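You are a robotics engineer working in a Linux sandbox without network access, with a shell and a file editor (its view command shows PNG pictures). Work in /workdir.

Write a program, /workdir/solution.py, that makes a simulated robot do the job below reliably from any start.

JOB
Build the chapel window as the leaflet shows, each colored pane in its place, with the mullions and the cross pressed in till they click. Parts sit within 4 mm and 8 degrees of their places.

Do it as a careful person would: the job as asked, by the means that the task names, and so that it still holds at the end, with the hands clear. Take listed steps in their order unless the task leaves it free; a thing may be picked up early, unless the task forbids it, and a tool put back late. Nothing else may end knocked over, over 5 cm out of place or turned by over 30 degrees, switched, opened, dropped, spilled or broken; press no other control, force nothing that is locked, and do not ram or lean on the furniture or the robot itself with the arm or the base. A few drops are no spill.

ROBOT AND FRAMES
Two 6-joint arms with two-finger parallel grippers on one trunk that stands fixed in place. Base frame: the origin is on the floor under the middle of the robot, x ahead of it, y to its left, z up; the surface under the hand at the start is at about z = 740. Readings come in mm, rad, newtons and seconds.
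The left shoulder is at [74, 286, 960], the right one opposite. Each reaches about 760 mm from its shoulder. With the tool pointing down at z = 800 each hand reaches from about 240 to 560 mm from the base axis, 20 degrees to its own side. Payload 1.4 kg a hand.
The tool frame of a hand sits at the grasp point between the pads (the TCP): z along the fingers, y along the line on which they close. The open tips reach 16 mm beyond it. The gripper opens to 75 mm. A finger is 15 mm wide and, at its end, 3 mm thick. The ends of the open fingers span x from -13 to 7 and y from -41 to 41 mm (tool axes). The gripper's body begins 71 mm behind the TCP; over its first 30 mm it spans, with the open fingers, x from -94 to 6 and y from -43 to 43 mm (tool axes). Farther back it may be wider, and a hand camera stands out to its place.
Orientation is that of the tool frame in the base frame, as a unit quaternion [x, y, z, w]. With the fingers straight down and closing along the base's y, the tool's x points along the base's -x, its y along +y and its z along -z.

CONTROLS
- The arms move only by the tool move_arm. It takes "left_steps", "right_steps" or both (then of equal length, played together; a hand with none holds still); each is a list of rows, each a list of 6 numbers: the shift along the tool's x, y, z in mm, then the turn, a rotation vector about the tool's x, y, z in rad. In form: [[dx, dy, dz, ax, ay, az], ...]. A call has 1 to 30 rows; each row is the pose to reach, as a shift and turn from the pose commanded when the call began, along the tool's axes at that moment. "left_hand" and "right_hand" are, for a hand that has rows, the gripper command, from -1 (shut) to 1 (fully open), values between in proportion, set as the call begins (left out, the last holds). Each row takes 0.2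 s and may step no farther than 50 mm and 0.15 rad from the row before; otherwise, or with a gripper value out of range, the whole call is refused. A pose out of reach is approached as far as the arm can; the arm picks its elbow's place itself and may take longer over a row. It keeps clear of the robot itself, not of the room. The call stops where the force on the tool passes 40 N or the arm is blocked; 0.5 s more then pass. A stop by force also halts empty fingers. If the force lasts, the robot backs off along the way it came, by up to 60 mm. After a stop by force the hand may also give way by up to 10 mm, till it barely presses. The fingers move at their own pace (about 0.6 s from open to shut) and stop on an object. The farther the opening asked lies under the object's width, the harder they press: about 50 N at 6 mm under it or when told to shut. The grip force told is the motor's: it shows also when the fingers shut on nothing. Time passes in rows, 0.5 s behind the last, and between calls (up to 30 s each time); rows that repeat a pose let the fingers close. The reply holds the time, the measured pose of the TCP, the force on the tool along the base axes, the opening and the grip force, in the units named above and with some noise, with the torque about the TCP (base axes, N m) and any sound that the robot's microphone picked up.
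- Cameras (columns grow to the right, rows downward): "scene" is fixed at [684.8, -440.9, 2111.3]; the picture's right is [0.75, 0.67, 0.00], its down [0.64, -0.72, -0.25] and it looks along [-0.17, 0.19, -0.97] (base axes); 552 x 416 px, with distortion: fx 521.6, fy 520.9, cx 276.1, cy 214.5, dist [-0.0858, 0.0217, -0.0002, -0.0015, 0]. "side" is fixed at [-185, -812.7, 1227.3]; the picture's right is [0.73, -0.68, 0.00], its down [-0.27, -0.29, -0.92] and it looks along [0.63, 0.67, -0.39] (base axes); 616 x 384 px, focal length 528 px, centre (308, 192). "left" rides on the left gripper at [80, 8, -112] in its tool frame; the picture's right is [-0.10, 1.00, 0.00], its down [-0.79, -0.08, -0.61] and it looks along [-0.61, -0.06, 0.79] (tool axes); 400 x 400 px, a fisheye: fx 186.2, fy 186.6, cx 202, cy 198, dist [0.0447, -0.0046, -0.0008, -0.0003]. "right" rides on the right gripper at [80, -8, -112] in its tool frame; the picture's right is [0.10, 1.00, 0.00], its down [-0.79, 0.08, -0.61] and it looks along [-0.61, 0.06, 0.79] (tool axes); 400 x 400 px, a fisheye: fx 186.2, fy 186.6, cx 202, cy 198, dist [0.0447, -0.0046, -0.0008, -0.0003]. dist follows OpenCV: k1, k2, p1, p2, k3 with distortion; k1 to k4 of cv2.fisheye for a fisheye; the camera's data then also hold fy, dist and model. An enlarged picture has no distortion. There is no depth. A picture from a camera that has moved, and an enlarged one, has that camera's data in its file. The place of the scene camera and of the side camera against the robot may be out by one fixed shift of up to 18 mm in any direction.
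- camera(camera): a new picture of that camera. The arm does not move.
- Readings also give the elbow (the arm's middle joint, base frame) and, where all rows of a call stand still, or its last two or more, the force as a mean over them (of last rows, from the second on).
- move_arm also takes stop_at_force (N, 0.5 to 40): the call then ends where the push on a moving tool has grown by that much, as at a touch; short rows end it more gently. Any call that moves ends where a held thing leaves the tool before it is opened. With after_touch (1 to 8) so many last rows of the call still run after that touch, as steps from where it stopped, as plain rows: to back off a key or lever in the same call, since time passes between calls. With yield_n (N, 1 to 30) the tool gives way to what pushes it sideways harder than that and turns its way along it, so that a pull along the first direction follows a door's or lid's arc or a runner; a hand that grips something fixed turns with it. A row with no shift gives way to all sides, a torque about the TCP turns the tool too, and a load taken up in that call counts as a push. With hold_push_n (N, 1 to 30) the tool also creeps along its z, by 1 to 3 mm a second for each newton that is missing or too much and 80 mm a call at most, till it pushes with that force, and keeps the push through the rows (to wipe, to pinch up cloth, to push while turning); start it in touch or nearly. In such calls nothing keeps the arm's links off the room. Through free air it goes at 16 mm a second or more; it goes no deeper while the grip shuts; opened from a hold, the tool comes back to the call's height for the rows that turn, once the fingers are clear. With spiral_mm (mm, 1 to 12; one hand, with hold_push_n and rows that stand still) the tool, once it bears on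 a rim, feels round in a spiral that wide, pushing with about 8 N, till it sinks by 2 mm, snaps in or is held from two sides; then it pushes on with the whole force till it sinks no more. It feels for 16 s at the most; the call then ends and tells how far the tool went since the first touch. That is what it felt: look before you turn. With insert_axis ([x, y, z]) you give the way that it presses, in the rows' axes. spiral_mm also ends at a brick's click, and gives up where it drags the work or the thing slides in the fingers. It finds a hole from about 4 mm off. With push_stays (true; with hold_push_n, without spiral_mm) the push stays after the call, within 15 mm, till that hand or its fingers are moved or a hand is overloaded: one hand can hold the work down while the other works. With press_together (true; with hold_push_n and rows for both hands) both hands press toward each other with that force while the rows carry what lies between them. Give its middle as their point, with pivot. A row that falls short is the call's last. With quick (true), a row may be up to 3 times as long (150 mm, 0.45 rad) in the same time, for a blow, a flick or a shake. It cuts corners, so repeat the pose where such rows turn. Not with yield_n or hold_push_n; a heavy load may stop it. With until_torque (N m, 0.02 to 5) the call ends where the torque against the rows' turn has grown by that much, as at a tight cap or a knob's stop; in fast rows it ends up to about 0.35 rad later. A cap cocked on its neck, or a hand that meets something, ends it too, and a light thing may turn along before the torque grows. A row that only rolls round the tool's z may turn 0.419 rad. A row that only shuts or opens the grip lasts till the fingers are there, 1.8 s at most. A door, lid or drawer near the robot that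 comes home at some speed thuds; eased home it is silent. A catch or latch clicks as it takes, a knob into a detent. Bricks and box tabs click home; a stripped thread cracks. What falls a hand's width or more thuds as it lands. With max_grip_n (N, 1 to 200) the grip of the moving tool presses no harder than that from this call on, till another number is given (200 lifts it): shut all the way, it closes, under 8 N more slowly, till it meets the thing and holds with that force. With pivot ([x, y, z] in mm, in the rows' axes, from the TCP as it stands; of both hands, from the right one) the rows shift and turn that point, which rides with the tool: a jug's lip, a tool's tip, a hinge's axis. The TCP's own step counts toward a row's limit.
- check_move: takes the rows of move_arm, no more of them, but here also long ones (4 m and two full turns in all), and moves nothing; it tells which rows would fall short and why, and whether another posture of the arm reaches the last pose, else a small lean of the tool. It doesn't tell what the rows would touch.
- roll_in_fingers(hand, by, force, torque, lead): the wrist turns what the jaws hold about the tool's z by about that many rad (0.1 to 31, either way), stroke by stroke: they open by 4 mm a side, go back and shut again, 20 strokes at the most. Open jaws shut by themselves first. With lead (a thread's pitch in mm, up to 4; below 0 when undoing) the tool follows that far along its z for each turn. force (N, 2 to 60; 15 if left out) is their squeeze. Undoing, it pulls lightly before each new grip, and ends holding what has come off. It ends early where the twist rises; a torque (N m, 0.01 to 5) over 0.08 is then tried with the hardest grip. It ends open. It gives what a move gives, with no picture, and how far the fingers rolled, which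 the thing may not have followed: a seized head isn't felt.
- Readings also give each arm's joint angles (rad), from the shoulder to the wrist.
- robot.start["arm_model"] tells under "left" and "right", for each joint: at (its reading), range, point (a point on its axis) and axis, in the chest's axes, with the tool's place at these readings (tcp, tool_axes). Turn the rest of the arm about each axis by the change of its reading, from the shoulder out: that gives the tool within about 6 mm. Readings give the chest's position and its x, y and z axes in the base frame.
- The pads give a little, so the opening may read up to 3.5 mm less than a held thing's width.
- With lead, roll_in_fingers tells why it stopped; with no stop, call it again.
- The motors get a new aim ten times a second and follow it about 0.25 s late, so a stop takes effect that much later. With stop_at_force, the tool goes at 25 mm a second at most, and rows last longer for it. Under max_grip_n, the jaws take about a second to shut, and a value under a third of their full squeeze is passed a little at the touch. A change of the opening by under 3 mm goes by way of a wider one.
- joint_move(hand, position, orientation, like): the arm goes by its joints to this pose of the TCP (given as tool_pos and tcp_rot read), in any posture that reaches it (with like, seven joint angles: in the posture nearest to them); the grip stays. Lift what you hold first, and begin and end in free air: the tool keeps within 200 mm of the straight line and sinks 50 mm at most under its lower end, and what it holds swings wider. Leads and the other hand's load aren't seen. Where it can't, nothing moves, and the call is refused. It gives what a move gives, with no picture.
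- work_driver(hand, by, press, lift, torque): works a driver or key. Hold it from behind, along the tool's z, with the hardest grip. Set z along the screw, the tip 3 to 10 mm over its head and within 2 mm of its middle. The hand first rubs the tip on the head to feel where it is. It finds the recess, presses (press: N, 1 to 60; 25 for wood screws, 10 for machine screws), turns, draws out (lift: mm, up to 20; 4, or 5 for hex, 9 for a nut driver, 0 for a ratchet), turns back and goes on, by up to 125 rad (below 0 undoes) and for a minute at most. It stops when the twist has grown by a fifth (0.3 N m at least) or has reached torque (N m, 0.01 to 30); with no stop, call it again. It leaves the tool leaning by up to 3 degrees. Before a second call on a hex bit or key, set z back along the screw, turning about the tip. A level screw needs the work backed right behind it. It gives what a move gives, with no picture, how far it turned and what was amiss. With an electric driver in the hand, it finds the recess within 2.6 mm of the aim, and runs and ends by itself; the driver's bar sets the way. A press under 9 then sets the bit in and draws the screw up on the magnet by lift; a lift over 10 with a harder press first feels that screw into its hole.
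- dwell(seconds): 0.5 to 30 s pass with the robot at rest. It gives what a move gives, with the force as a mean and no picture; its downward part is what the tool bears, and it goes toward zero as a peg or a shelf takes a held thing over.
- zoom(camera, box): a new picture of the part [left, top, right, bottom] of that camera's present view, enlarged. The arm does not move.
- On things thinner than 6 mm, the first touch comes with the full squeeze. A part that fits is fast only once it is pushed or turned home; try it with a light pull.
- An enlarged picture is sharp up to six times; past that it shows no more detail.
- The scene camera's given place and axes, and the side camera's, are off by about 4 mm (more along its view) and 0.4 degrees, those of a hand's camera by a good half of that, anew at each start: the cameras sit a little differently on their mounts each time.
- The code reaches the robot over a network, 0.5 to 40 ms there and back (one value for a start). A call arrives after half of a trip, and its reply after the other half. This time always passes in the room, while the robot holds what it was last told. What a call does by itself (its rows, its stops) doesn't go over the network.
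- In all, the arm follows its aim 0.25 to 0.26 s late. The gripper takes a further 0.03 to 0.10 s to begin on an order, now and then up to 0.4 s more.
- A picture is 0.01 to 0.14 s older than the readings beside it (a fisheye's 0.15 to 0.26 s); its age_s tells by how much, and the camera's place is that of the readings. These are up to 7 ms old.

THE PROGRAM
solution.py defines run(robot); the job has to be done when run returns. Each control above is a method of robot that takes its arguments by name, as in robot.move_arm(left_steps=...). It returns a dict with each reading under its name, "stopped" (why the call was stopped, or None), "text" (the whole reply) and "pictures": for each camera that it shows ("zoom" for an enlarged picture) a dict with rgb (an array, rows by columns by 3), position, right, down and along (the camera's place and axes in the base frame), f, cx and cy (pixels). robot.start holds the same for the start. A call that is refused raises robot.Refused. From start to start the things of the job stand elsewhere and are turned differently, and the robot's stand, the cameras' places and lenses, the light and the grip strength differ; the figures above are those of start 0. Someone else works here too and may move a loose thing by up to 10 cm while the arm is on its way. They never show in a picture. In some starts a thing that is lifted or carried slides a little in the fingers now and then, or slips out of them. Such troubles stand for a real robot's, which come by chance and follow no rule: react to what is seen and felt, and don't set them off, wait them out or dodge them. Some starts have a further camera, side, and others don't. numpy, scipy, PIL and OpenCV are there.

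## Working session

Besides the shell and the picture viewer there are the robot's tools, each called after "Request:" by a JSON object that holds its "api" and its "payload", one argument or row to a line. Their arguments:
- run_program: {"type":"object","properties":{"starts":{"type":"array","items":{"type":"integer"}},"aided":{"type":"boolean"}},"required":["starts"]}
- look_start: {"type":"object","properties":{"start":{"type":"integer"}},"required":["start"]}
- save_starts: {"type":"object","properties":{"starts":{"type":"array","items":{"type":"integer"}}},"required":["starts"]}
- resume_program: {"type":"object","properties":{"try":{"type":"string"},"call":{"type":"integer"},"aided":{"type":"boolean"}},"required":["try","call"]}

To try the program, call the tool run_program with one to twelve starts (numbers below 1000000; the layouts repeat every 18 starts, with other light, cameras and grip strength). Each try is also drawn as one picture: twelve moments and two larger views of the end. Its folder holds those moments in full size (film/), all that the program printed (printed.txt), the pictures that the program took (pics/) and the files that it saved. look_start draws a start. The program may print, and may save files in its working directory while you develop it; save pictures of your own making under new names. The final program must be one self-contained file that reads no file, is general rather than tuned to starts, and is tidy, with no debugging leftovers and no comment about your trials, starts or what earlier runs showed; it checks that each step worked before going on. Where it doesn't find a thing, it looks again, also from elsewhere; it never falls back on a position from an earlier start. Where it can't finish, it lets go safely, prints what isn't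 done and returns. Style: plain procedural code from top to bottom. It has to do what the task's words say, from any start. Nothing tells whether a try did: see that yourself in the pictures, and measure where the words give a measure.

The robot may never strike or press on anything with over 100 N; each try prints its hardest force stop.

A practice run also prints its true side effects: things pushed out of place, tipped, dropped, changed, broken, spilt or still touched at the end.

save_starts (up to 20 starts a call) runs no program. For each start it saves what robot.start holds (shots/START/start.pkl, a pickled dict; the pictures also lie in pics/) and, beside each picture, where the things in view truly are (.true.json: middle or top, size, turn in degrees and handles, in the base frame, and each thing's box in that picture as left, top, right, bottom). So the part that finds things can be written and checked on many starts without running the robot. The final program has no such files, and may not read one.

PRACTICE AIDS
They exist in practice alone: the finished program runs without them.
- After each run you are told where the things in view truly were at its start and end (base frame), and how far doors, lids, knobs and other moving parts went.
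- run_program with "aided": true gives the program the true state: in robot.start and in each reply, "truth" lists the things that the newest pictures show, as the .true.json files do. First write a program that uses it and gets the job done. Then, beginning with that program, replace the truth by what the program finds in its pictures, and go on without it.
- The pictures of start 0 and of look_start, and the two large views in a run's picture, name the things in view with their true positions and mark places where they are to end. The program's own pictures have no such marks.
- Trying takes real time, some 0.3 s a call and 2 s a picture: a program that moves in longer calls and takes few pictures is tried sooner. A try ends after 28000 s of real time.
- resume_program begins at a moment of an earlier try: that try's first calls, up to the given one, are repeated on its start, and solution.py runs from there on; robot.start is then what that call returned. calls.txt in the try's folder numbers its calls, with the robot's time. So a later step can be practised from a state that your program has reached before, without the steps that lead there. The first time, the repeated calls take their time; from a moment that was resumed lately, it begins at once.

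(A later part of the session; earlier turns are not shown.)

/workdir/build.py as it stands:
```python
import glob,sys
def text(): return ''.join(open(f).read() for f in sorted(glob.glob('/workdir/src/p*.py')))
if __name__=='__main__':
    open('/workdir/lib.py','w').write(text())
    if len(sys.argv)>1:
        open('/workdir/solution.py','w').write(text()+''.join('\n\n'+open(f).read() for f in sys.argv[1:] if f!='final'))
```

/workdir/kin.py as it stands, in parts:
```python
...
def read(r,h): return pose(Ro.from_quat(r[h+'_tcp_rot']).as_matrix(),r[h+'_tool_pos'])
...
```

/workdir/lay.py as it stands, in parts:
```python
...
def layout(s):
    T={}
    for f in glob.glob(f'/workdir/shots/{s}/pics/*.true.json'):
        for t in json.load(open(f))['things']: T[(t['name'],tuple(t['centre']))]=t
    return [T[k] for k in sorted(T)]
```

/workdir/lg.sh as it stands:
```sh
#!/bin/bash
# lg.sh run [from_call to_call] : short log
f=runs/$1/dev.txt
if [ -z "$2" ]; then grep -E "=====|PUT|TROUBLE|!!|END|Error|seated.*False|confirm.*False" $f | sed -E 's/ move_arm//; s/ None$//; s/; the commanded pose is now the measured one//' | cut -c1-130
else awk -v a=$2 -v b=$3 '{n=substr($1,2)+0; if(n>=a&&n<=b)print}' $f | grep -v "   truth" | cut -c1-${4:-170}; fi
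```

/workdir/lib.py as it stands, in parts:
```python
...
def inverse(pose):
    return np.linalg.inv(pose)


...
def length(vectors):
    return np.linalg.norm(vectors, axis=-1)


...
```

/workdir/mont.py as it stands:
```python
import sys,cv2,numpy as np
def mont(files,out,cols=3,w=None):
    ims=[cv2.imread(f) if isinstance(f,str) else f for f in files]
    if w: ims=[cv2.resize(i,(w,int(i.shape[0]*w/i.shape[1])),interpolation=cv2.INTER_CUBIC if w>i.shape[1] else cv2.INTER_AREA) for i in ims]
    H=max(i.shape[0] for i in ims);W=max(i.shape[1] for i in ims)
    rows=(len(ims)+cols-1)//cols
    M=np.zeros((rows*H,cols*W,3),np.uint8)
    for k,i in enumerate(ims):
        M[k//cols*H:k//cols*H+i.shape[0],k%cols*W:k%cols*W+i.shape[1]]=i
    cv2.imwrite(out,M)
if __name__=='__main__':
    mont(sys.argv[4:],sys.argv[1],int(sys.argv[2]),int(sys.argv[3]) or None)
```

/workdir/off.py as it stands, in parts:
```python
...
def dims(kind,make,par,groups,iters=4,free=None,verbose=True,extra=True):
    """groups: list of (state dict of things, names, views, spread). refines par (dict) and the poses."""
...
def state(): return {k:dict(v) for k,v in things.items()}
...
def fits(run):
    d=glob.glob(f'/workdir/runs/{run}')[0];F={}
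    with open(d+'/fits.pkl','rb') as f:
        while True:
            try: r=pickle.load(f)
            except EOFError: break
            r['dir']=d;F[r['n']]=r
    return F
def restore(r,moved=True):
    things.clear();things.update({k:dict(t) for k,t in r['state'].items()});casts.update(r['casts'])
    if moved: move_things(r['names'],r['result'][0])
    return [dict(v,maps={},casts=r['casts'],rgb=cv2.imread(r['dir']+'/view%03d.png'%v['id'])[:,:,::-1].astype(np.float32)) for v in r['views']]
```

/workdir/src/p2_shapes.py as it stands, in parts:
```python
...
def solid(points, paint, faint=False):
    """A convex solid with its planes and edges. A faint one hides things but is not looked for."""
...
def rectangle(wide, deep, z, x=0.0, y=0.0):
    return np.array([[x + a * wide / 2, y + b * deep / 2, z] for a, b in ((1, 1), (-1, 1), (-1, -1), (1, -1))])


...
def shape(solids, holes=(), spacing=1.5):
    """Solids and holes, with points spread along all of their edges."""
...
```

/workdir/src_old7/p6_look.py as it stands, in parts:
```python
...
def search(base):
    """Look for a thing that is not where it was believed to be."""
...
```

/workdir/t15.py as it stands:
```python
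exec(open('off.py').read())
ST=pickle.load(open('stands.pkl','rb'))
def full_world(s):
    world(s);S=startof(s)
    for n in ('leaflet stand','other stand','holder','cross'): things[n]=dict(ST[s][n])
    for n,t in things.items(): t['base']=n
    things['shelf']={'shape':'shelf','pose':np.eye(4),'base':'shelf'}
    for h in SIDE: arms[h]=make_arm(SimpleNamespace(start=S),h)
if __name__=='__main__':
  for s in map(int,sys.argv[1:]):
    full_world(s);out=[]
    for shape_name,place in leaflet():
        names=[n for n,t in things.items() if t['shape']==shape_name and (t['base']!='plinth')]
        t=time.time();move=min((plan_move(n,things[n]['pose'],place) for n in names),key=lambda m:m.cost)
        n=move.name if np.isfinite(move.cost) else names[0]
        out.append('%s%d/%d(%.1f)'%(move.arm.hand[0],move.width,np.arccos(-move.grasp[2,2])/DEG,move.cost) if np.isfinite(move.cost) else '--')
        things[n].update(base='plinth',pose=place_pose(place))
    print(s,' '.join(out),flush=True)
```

View /workdir/v/a.png

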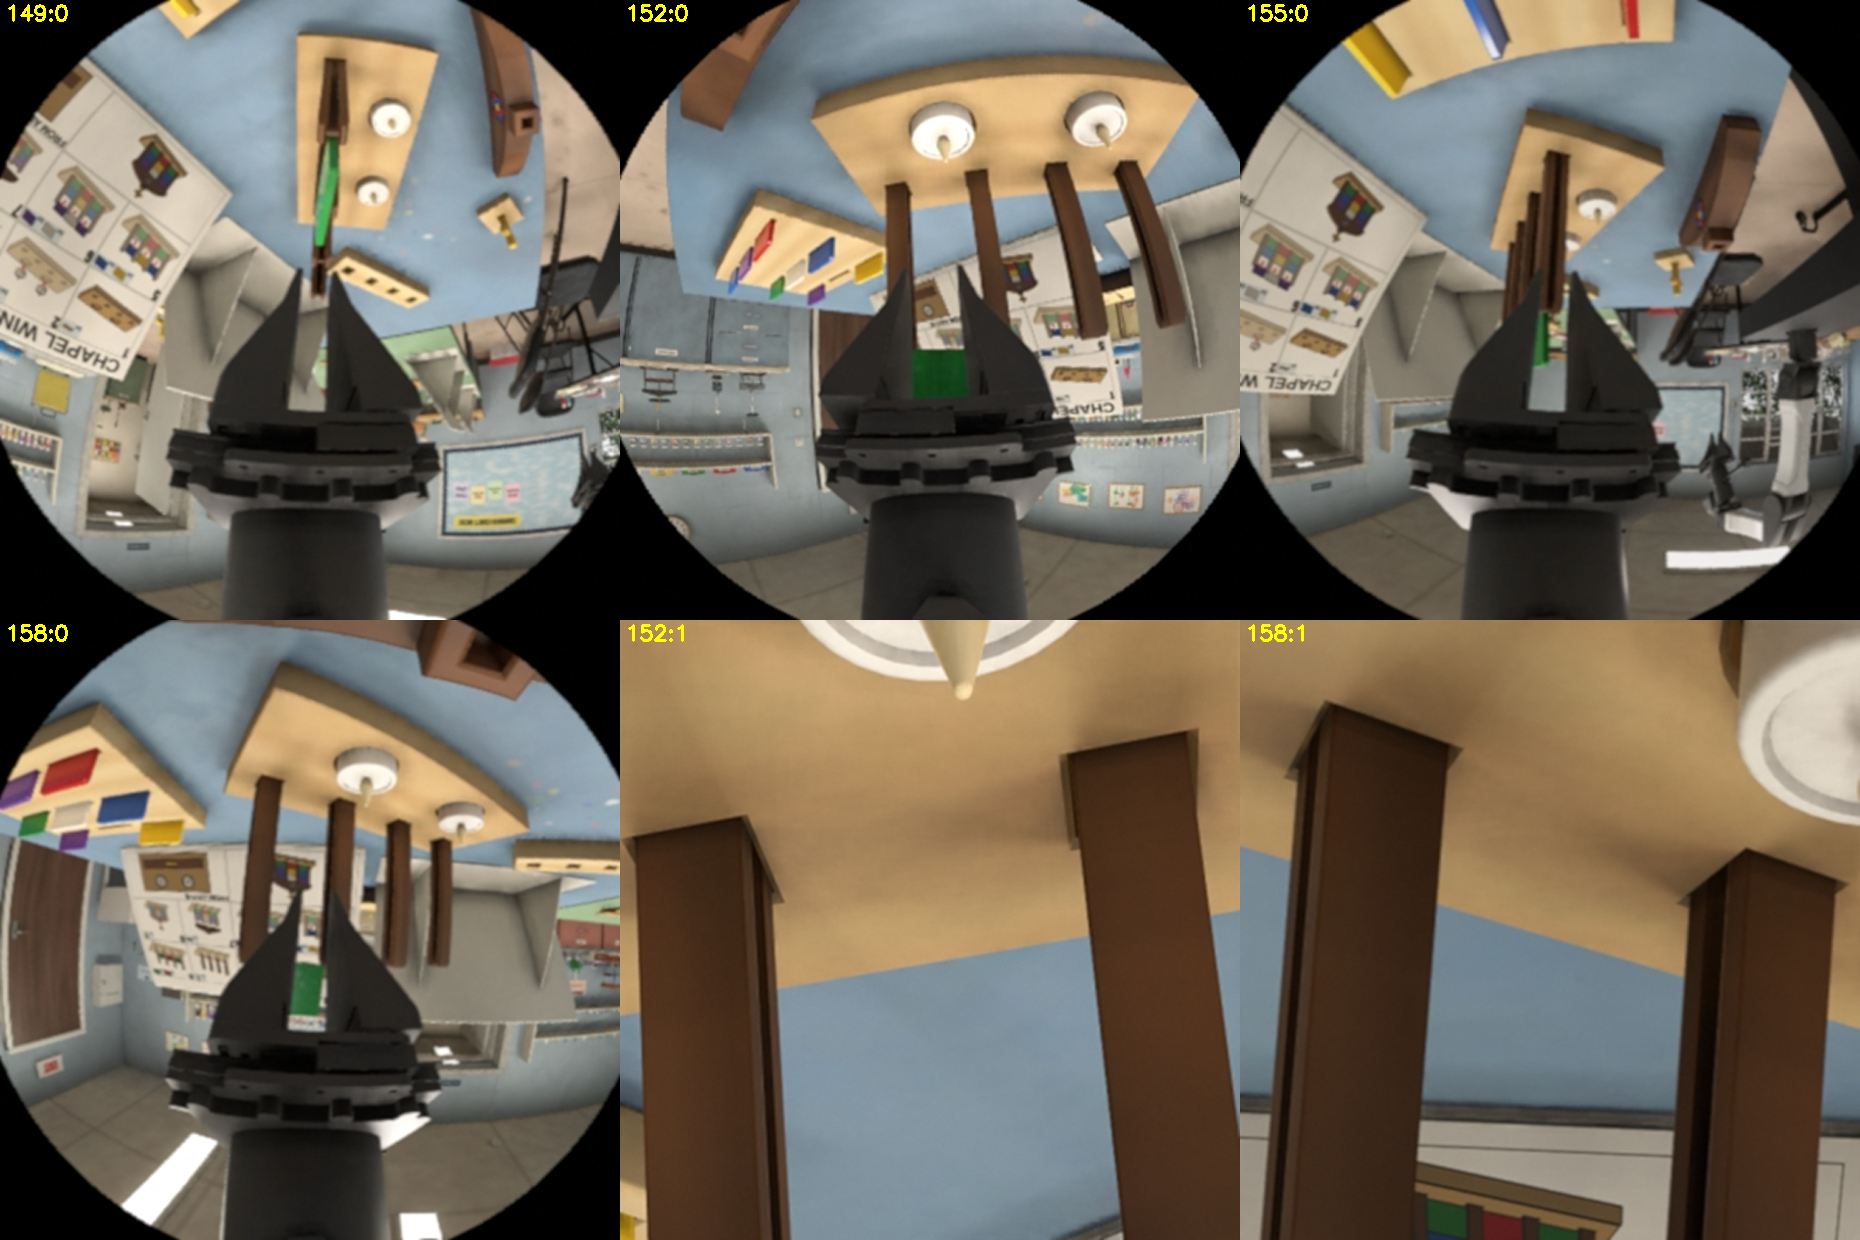

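```bash
cd /workdir && ls runs/029_start21 | grep -v -E "^view|^ck|^tr_" ; cat runs/029_start21/printed.txt | head; ./lg.sh 029_start21 725 780 170 | grep -v settle | head -70
```

```text
calls.txt
dev.txt
end.pkl
film
film.png
fits.pkl
pics
printed.txt
sights.pkl
solution.py
Given up: a catch is open
Not all catches have clicked home.
[726 2096s]   fit#296 pane 5 2 found 0.86 move [ 0.2 -0.7  0.3] [ 1.1  0.9 -0.2]
[726 2096s]   fit#297 pane 5 2 found 0.88 move [ 0.7 -1.9  0.7] [3.3 1.7 0.1]
[726 2096s]   fit#298 pane 5 2 found 0.88 move [ 0.8 -1.9  0.7] [3.4 1.7 0.1]
[726 2096s]   fit#299 plinth 2 found 0.91 move [-4.5  3.   0.9] [0.2 0.2 0.1]
[726 2096s]    look [ 2.5  3.8 -0.9] [ 3.1 -3.4 24.6] tilt 1.3 F[-2.5 -0.7 -1.2]
[733 2112s]   fit#300 pane 5 2 found 0.93 move [ 0.3 -0.9  0.5] [1.5 0.5 0.4]
[733 2112s]   fit#301 pane 5 2 found 0.95 move [ 0.6 -1.3  0.6] [2.2 0.8 0.4]
[733 2112s]   fit#302 pane 5 2 found 0.95 move [ 0.6 -1.3  0.6] [2.2 0.8 0.4]
[733 2113s]   fit#303 plinth 2 found 0.94 move [ 0.7 -0.3  0.3] [ 0.1  0.  -0.2]
[733 2113s]    look [ 0.1 -0.2 -0.1] [5.1 0.4 6.5] tilt 1.7 F[-1.9 -0.2 -1. ]
[734 2116s] over [3.9 0.1 5.8] tilt 0.2 F[ 1.   1.1 -0.1]
[735 2119s] dip 0.8 [ 1.3 -0.9  1.4] tilt 0.5 F[-2.3 -1.3 -0.3]
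[735 2119s] let go [ 1.3 -0.9  1.4] tilt 0.5 F[-2.3 -1.3 -0.3]
[737 2123s] PUT None latched 4
[737 2123s] ===== pane 5 white pane -> plinth left 56 tilt 24 cost 0.04
[744 2148s]   fit#304 pane 5 1 found 0.40 move [ 5.8  1.  -2.4] [ 0.1 -0.1 -0.8]
[744 2148s] TROUBLE the pane 5 is not where it was | missing pane 5 [(None, 69.6), (None, 65.3)]
[752 2166s]   fit#305 plinth 1 found 0.83 move [-1.1 -4.3 12.4] [-0.  -0.  -0.8]
[755 2176s]   fit#306 pane rack 1 found 0.70 move [ 1.7 -4.5 -1.6] [-0.3 -0.  -0.1]
[756 2180s]   fit#307 pane 5 1 found 0.45 move [-3.6  0.1 -1.2] [ 6.5 17.1 -7.7]
[756 2180s]   fit#308 pane 5 1 found 0.15 move [0.2 0.3 1.2] [-0.4  0.3  0.1]
[756 2180s]   fit#309 pane 5 1 found 0.00 move [0. 0. 0.] [0. 0. 0.]
[756 2180s]   fit#310 pane 5 1 found 0.00 move [0. 0. 0.] [0. 0. 0.]
[756 2180s]   fit#311 pane 5 1 found 0.00 move [0. 0. 0.] [0. 0. 0.]
[756 2180s]   fit#312 pane 5 1 found 0.00 move [0. 0. 0.] [0. 0. 0.]
[756 2180s]   fit#313 pane 5 1 found 0.00 move [0. 0. 0.] [0. 0. 0.]
[756 2180s]   fit#314 pane 5 1 found 0.00 move [0. 0. 0.] [0. 0. 0.]
[756 2180s]   fit#315 pane 5 1 found 0.00 move [0. 0. 0.] [0. 0. 0.]
[756 2180s]   fit#316 pane 5 1 found 0.00 move [0. 0. 0.] [0. 0. 0.]
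[756 2180s]   fit#317 pane 5 1 found 0.00 move [0. 0. 0.] [0. 0. 0.]
[756 2180s]   fit#318 pane 5 1 found 0.00 move [0. 0. 0.] [0. 0. 0.]
[756 2180s]   fit#319 pane 5 1 found 0.00 move [0. 0. 0.] [0. 0. 0.]
[756 2180s]   fit#320 pane 5 1 found 0.00 move [0. 0. 0.] [0. 0. 0.]
[756 2180s]   fit#321 pane 5 1 found 0.00 move [0. 0. 0.] [0. 0. 0.]
[756 2180s]   fit#322 pane 5 1 found 0.00 move [0. 0. 0.] [0. 0. 0.]
[757 2183s]   fit#323 pane 5 1 found 0.00 move [0. 0. 0.] [0. 0. 0.]
[757 2183s]   fit#324 pane 5 1 found 0.00 move [0. 0. 0.] [0. 0. 0.]
[757 2183s]   fit#325 pane 5 1 found 0.10 move [-0.5  0.   1.3] [-1.   0.6 -0.6]
[757 2183s]   fit#326 pane 5 1 found 0.00 move [0. 0. 0.] [0. 0. 0.]
[757 2183s]   fit#327 pane 5 1 found 0.00 move [0. 0. 0.] [0. 0. 0.]
[757 2183s]   fit#328 pane 5 1 found 0.00 move [0. 0. 0.] [0. 0. 0.]
[757 2183s]   fit#329 pane 5 1 found 0.00 move [0. 0. 0.] [0. 0. 0.]
[757 2183s]   fit#330 pane 5 1 found 0.00 move [0. 0. 0.] [0. 0. 0.]
[757 2183s]   fit#331 pane 5 1 found 0.00 move [0. 0. 0.] [0. 0. 0.]
[757 2183s]   fit#332 pane 5 1 found 0.00 move [0. 0. 0.] [0. 0. 0.]
[757 2183s]   fit#333 pane 5 1 found 0.00 move [0. 0. 0.] [0. 0. 0.]
[757 2183s]   fit#334 pane 5 1 found 0.00 move [0. 0. 0.] [0. 0. 0.]
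[757 2183s]   fit#335 pane 5 1 found 0.05 move [-0.4  0.2  1.1] [0.3 0.1 0.1]
[757 2183s]   fit#336 pane 5 1 found 0.00 move [0. 0. 0.] [0. 0. 0.]
[757 2183s]   fit#337 pane 5 1 found 0.00 move [0. 0. 0.] [0. 0. 0.]
[757 2183s]   fit#338 pane 5 1 found 0.00 move [0. 0. 0.] [0. 0. 0.]
[757 2183s] locate pane 5 [ 464. -149.  755.] False [   0.    0. -480.] [0. 0. 1.]
[762 2201s]   fit#339 plinth 1 found 0.91 move [-0.9 -2.5 -0.5] [-0.1  0.1 -0.3]
[762 2201s]   fit#340 holder 1 found 0.73 move [ 2.6 -1.9 -1.1] [-0.   0.  -0.1]
[763 2204s]   fit#341 pane 5 1 found 0.00 move [-1.5  1.9  2.1] [ 2.2 -1.   1.7]
[763 2204s]   fit#342 pane 5 1 found 0.33 move [-2.5 -0.3 -6.3] [-0.4 -1.2  0.4]
[763 2204s]   fit#343 pane 5 1 found 0.28 move [-2.1 -1.6 -4.1] [-2.6 -0.1  1.5]
[763 2204s]   fit#344 pane 5 1 found 0.92 move [-3.   3.6 -8.7] [ 6.8 -3.1 -2.9]
[763 2204s]   fit#345 pane 5 1 found 0.06 move [0.5 1.4 4. ] [-0.8  7.8 -2.5]
[763 2204s]   fit#346 pane 5 1 found 0.00 move [1.1 0.7 0.9] [ 2.7  0.6 -1.4]
[763 2204s]   fit#347 pane 5 1 found 0.06 move [-0.8  1.3  0.3] [-4.4  0.3  0.8]
[763 2204s]   fit#348 pane 5 1 found 0.38 move [-1.6 -0.  -4.2] [ 1.7 -0.9  0.3]
[763 2204s]   fit#349 pane 5 1 found 0.48 move [-0.8  4.6 -6.1] [ 1.9  5.9 -0.9]
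[763 2204s]   fit#350 pane 5 1 found 0.25 move [-0.9  1.5 -3. ] [-3.   1.4  1. ]
[763 2204s]   fit#351 pane 5 1 found 0.04 move [-0.7 -1.5 -0.7] [ 0.5  0.7 -0.2]
[763 2204s]   fit#352 pane 5 1 found 1.00 move [-3.5  0.1 -8.9] [10.3  0.5 -6.9]
[763 2204s]   fit#353 pane 5 1 found 0.07 move [-1.7 -2.7 -3.9] [ 4.6 -0.1 -0.6]
[763 2204s]   fit#354 pane 5 1 found 0.06 move [-0.6 -1.6 -1.5] [ 2.   1.1 -1.3]
[763 2204s]   fit#355 pane 5 1 found 0.73 move [-2.5  4.1 -7. ] [ 6.  -0.5 -8.1]
[763 2204s]   fit#356 pane 5 1 found 0.78 move [-0.7  6.5 -2.3] [ 6.3 -3.5 -9.7]
```

```bash
cd /workdir && grep -E "confirm.*False|not where|not in the|not seen|left the tool|did not close" runs/02[2-9]_*/dev.txt | cut -c1-170 | head -40; cat t24.py; cat lay.py | head -30
```

```text
runs/022_start0/dev.txt:[873 2571s] TROUBLE gable is not in the plinth
runs/022_start1/dev.txt:[377 1107s] confirm False
runs/024_start11/dev.txt:    raise Trouble(f"{name} is not in the {base}")
runs/024_start11/dev.txt:<run_path>.Trouble: cross is not in the plinth
runs/028_start18/dev.txt:[402 992s] TROUBLE the plinth is not where it was | missing plinth [(None, 27.1), ('mullion 3', 17.1)]
runs/028_start18/dev.txt:[417 1063s]    !! move_arm thud stopped in row 21 (right hand): the held thing left the tool; the commanded pose is now the measured one
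runs/028_start18/dev.txt:[417 1064s] TROUBLE the right arm stopped: stopped in row 21 (right hand): the held thing left the tool; the commanded pose is now the measured o
runs/028_start18/dev.txt:[430 1088s] confirm mullion 3 False [698. 594. 740.] 40
runs/028_start18/dev.txt:[434 1095s] confirm mullion 3 False [692. 654. 740.] 35
runs/028_start18/dev.txt:[441 1116s] confirm mullion 3 False [ 233. -246.  740.] 165
runs/028_start28/dev.txt:[92 303s] TROUBLE the light 2 is not where it was | missing light 2 [(None, 52.0), (None, 75.1)]
runs/029_start21/dev.txt:[744 2148s] TROUBLE the pane 5 is not where it was | missing pane 5 [(None, 69.6), (None, 65.3)]
exec(open('t15.py').read().split("if __name__")[0])
for s in map(int,sys.argv[1:]):
    full_world(s);out=[];belief.tried.clear()
    for p in STEPS: p.part=None
    V=make_view('scene',startof(s)['pictures']['scene']);V['maps']={'table':np.ones(V['rgb'].shape[:2],np.float32)}
    scene_view=lambda:V
    t=time.time()
    for place in STEPS:
        o=''
        for _ in range(8):
            try: move=next_move(place)
            except Trouble as e: o+='--';n=loose_parts(place.shape)[0];place.part=n;things[n].update(pose=place_pose(place),base='plinth');break
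            o+='%s%s%d/%d(%.1f)'%('' if move.place is place else '['+move.name[0]+move.name[-1]+'@%d,%d]'%tuple(move.place.pose[:2,3]),move.arm.hand[0],move.grip[1],np.arccos(-move.grasp[2,2])/DEG,move.cost)
            things[move.name].update(base='plinth' if move.place.on else move.name,pose=place_pose(move.place));move.place.part=move.name
            if place.part: break
        out.append(o)
    print(s,'%.0fs'%(time.time()-t),' '.join(out),flush=True)
import json,glob,numpy as np
def layout(s):
    T={}
    for f in glob.glob(f'/workdir/shots/{s}/pics/*.true.json'):
        for t in json.load(open(f))['things']: T[(t['name'],tuple(t['centre']))]=t
    return [T[k] for k in sorted(T)]
```

```bash
cd /workdir && cat > t39.py <<'E'
import glob,re,numpy as np
from lay import layout
for d in sorted(glob.glob('runs/02[2-9]_start*')):
    s=int(d.split('start')[1]);L=layout(s%18);out=[]
    for l in open(d+'/dev.txt'):
        m=re.search(r'confirm (.*) True \[ *(-?[\d.]+) +(-?[\d.]+)',l)
        if m and m[1] in('plinth','gable','light 1','light 2','pane rack'):
            key={'pane rack':'white'}.get(m[1],m[1].split()[0]);p=np.array([float(m[2]),float(m[3])])
            out.append('%s %.0f'%(m[1],min(np.linalg.norm(np.array(t['centre'][:2])-p) for t in L if key in t['name'])))
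    if out: print(d,out)
E
python3 t39.py; ls shots
```

```text
runs/028_start18 ['plinth 16', 'pane rack 22', 'gable 14', 'light 1 8', 'light 2 13', 'plinth 16', 'plinth 29']
runs/028_start21 ['plinth 2', 'pane rack 17', 'gable 4', 'light 1 2', 'light 2 4', 'plinth 3', 'plinth 4']
runs/028_start24 ['plinth 13', 'pane rack 9', 'gable 14', 'light 1 7', 'light 2 16', 'plinth 21']
runs/028_start28 ['plinth 10', 'pane rack 6', 'gable 6', 'light 1 3', 'light 2 4', 'light 2 87', 'plinth 16', 'plinth 16', 'plinth 15', 'plinth 15', 'plinth 15', 'plinth 14']
runs/029_start19 ['plinth 9', 'pane rack 12', 'gable 9', 'light 1 14', 'light 2 14']
runs/029_start21 ['plinth 1', 'pane rack 15', 'gable 4', 'light 1 4', 'light 2 1']
runs/029_start26 ['plinth 7', 'pane rack 4', 'gable 4', 'light 1 1', 'light 2 7']
runs/029_start28 ['plinth 9', 'pane rack 7', 'gable 7', 'light 1 4', 'light 2 6']
0
1
10
11
12
13
14
15
16
17
2
3
4
5
6
7
8
9
```

```bash
cd /workdir && cat > t40.py <<'E'
exec(open('off.py').read())
def make(w=10.,d=10.,H=66.,S=38.,a0=41.,a1=51.,ad=9.9,fc=1.0,fz=1.0,tc=0.3,ac=0.3):
    post=solid([*rectangle(w-2*fc,d-2*fc,0),*rectangle(w,d,fz),*rectangle(w,d,H-tc),*rectangle(w-2*tc,d-2*tc,H)],'gold')
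    bar=solid([*rectangle(S-2*ac,ad-2*ac,a0),*rectangle(S,ad,a0+ac),*rectangle(S,ad,a1-ac),*rectangle(S-2*ac,ad-2*ac,a1)],'gold')
    return shape([post,bar],spacing=1.0)
G=[]
for run in ('029_start21','029_start26','029_start28'):
    F=fits(run);seen=set();last=None;rows=[]
    for k,r in F.items():
        if r['names']==['cross'] and r['views'][-1]['id'] not in seen and r['result'][1]>.5:
            seen.add(r['views'][-1]['id']);eye=(inverse(r['state']['cross']['pose'])@r['views'][0]['pose'])[:3,3]
            if last is None or length(eye-last)>3 or len(rows)%3==0:
                last=eye;V=restore(r);G.append((state(),['cross'],V,np.diag([3,3,3,.03,.03,.03])));rows.append((k,len(V),eye.round().tolist(),round(r['result'][1],2)))
    print(run,rows)
par=dict(w=10.,d=10.,H=66.,S=38.,a0=41.,a1=51.,ad=9.9,fc=1.0,fz=1.0,tc=0.3,ac=0.3)
dims('cross',make,par,G,5,free=[k for k in par if k not in('S',)])
E
python3 t40.py
```

```text
029_start21 [(469, 1, [5.0, 134.0, 152.0], np.float64(0.85)), (471, 1, [7.0, 132.0, 107.0], np.float64(0.9)), (479, 2, [7.0, 133.0, 111.0], np.float64(0.95)), (484, 2, [7.0, 133.0, 111.0], np.float64(0.98)), (570, 1, [6.0, 132.0, 152.0], np.float64(0.79)), (571, 1, [7.0, 132.0, 110.0], np.float64(0.58)), (572, 1, [7.0, 132.0, 107.0], np.float64(0.64)), (575, 2, [8.0, 141.0, 110.0], np.float64(0.87)), (580, 2, [8.0, 129.0, 116.0], np.float64(0.91)), (585, 2, [7.0, 129.0, 115.0], np.float64(0.93)), (666, 2, [-5.0, -121.0, 173.0], np.float64(0.95))]
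029_start26 [(301, 1, [1.0, 134.0, 155.0], np.float64(0.88)), (303, 1, [5.0, 130.0, 107.0], np.float64(0.93)), (321, 2, [4.0, 127.0, 109.0], np.float64(0.92)), (327, 2, [3.0, 123.0, 167.0], np.float64(0.95))]
029_start28 [(510, 1, [140.0, -10.0, 137.0], np.float64(0.98)), (512, 1, [135.0, -7.0, 87.0], np.float64(0.95)), (525, 2, [134.0, -6.0, 91.0], np.float64(0.93)), (530, 2, [134.0, -6.0, 92.0], np.float64(0.93)), (540, 2, [133.0, -7.0, 96.0], np.float64(0.95)), (554, 2, [-128.0, 8.0, 154.0], np.float64(0.95))]
found 0.87 mad 0.27 w=10.07(0.03) d=10.00(0.05) H=65.76(0.25) a0=40.62(0.21) a1=50.56(0.22) ad=10.18(0.08) fc=0.88(0.13) fz=1.28(0.08) tc=0.26(0.10) ac=0.22(0.06) bias [-0.092  0.028  0.026]
found 0.88 mad 0.27 w=10.06(0.03) d=10.04(0.04) H=66.14(0.44) a0=40.88(0.44) a1=50.75(0.43) ad=10.35(0.08) fc=1.69(0.53) fz=1.33(0.13) tc=0.10(0.09) ac=0.20(0.06) bias [-0.088  0.083  0.025]
found 0.89 mad 0.25 w=10.04(0.03) d=10.13(0.04) H=66.06(0.46) a0=40.48(0.47) a1=50.27(0.46) ad=10.37(0.07) fc=1.13(0.67) fz=1.16(0.48) tc=0.02(0.08) ac=0.13(0.06) bias [-0.086  0.02   0.017]
found 0.90 mad 0.20 w=10.01(0.03) d=10.12(0.04) H=66.35(0.35) a0=40.61(0.34) a1=50.29(0.34) ad=10.41(0.08) fc=1.57(0.39) fz=1.48(0.27) tc=0.04(0.11) ac=0.07(0.07) bias [-0.098  0.032  0.013]
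found 0.89 mad 0.20 w=10.01(0.03) d=10.11(0.04) H=66.36(0.31) a0=40.55(0.30) a1=50.18(0.30) ad=10.42(0.07) fc=1.62(0.32) fz=1.54(0.24) tc=0.02(0.11) ac=0.03(0.06) bias [-0.101  0.022  0.019]
```

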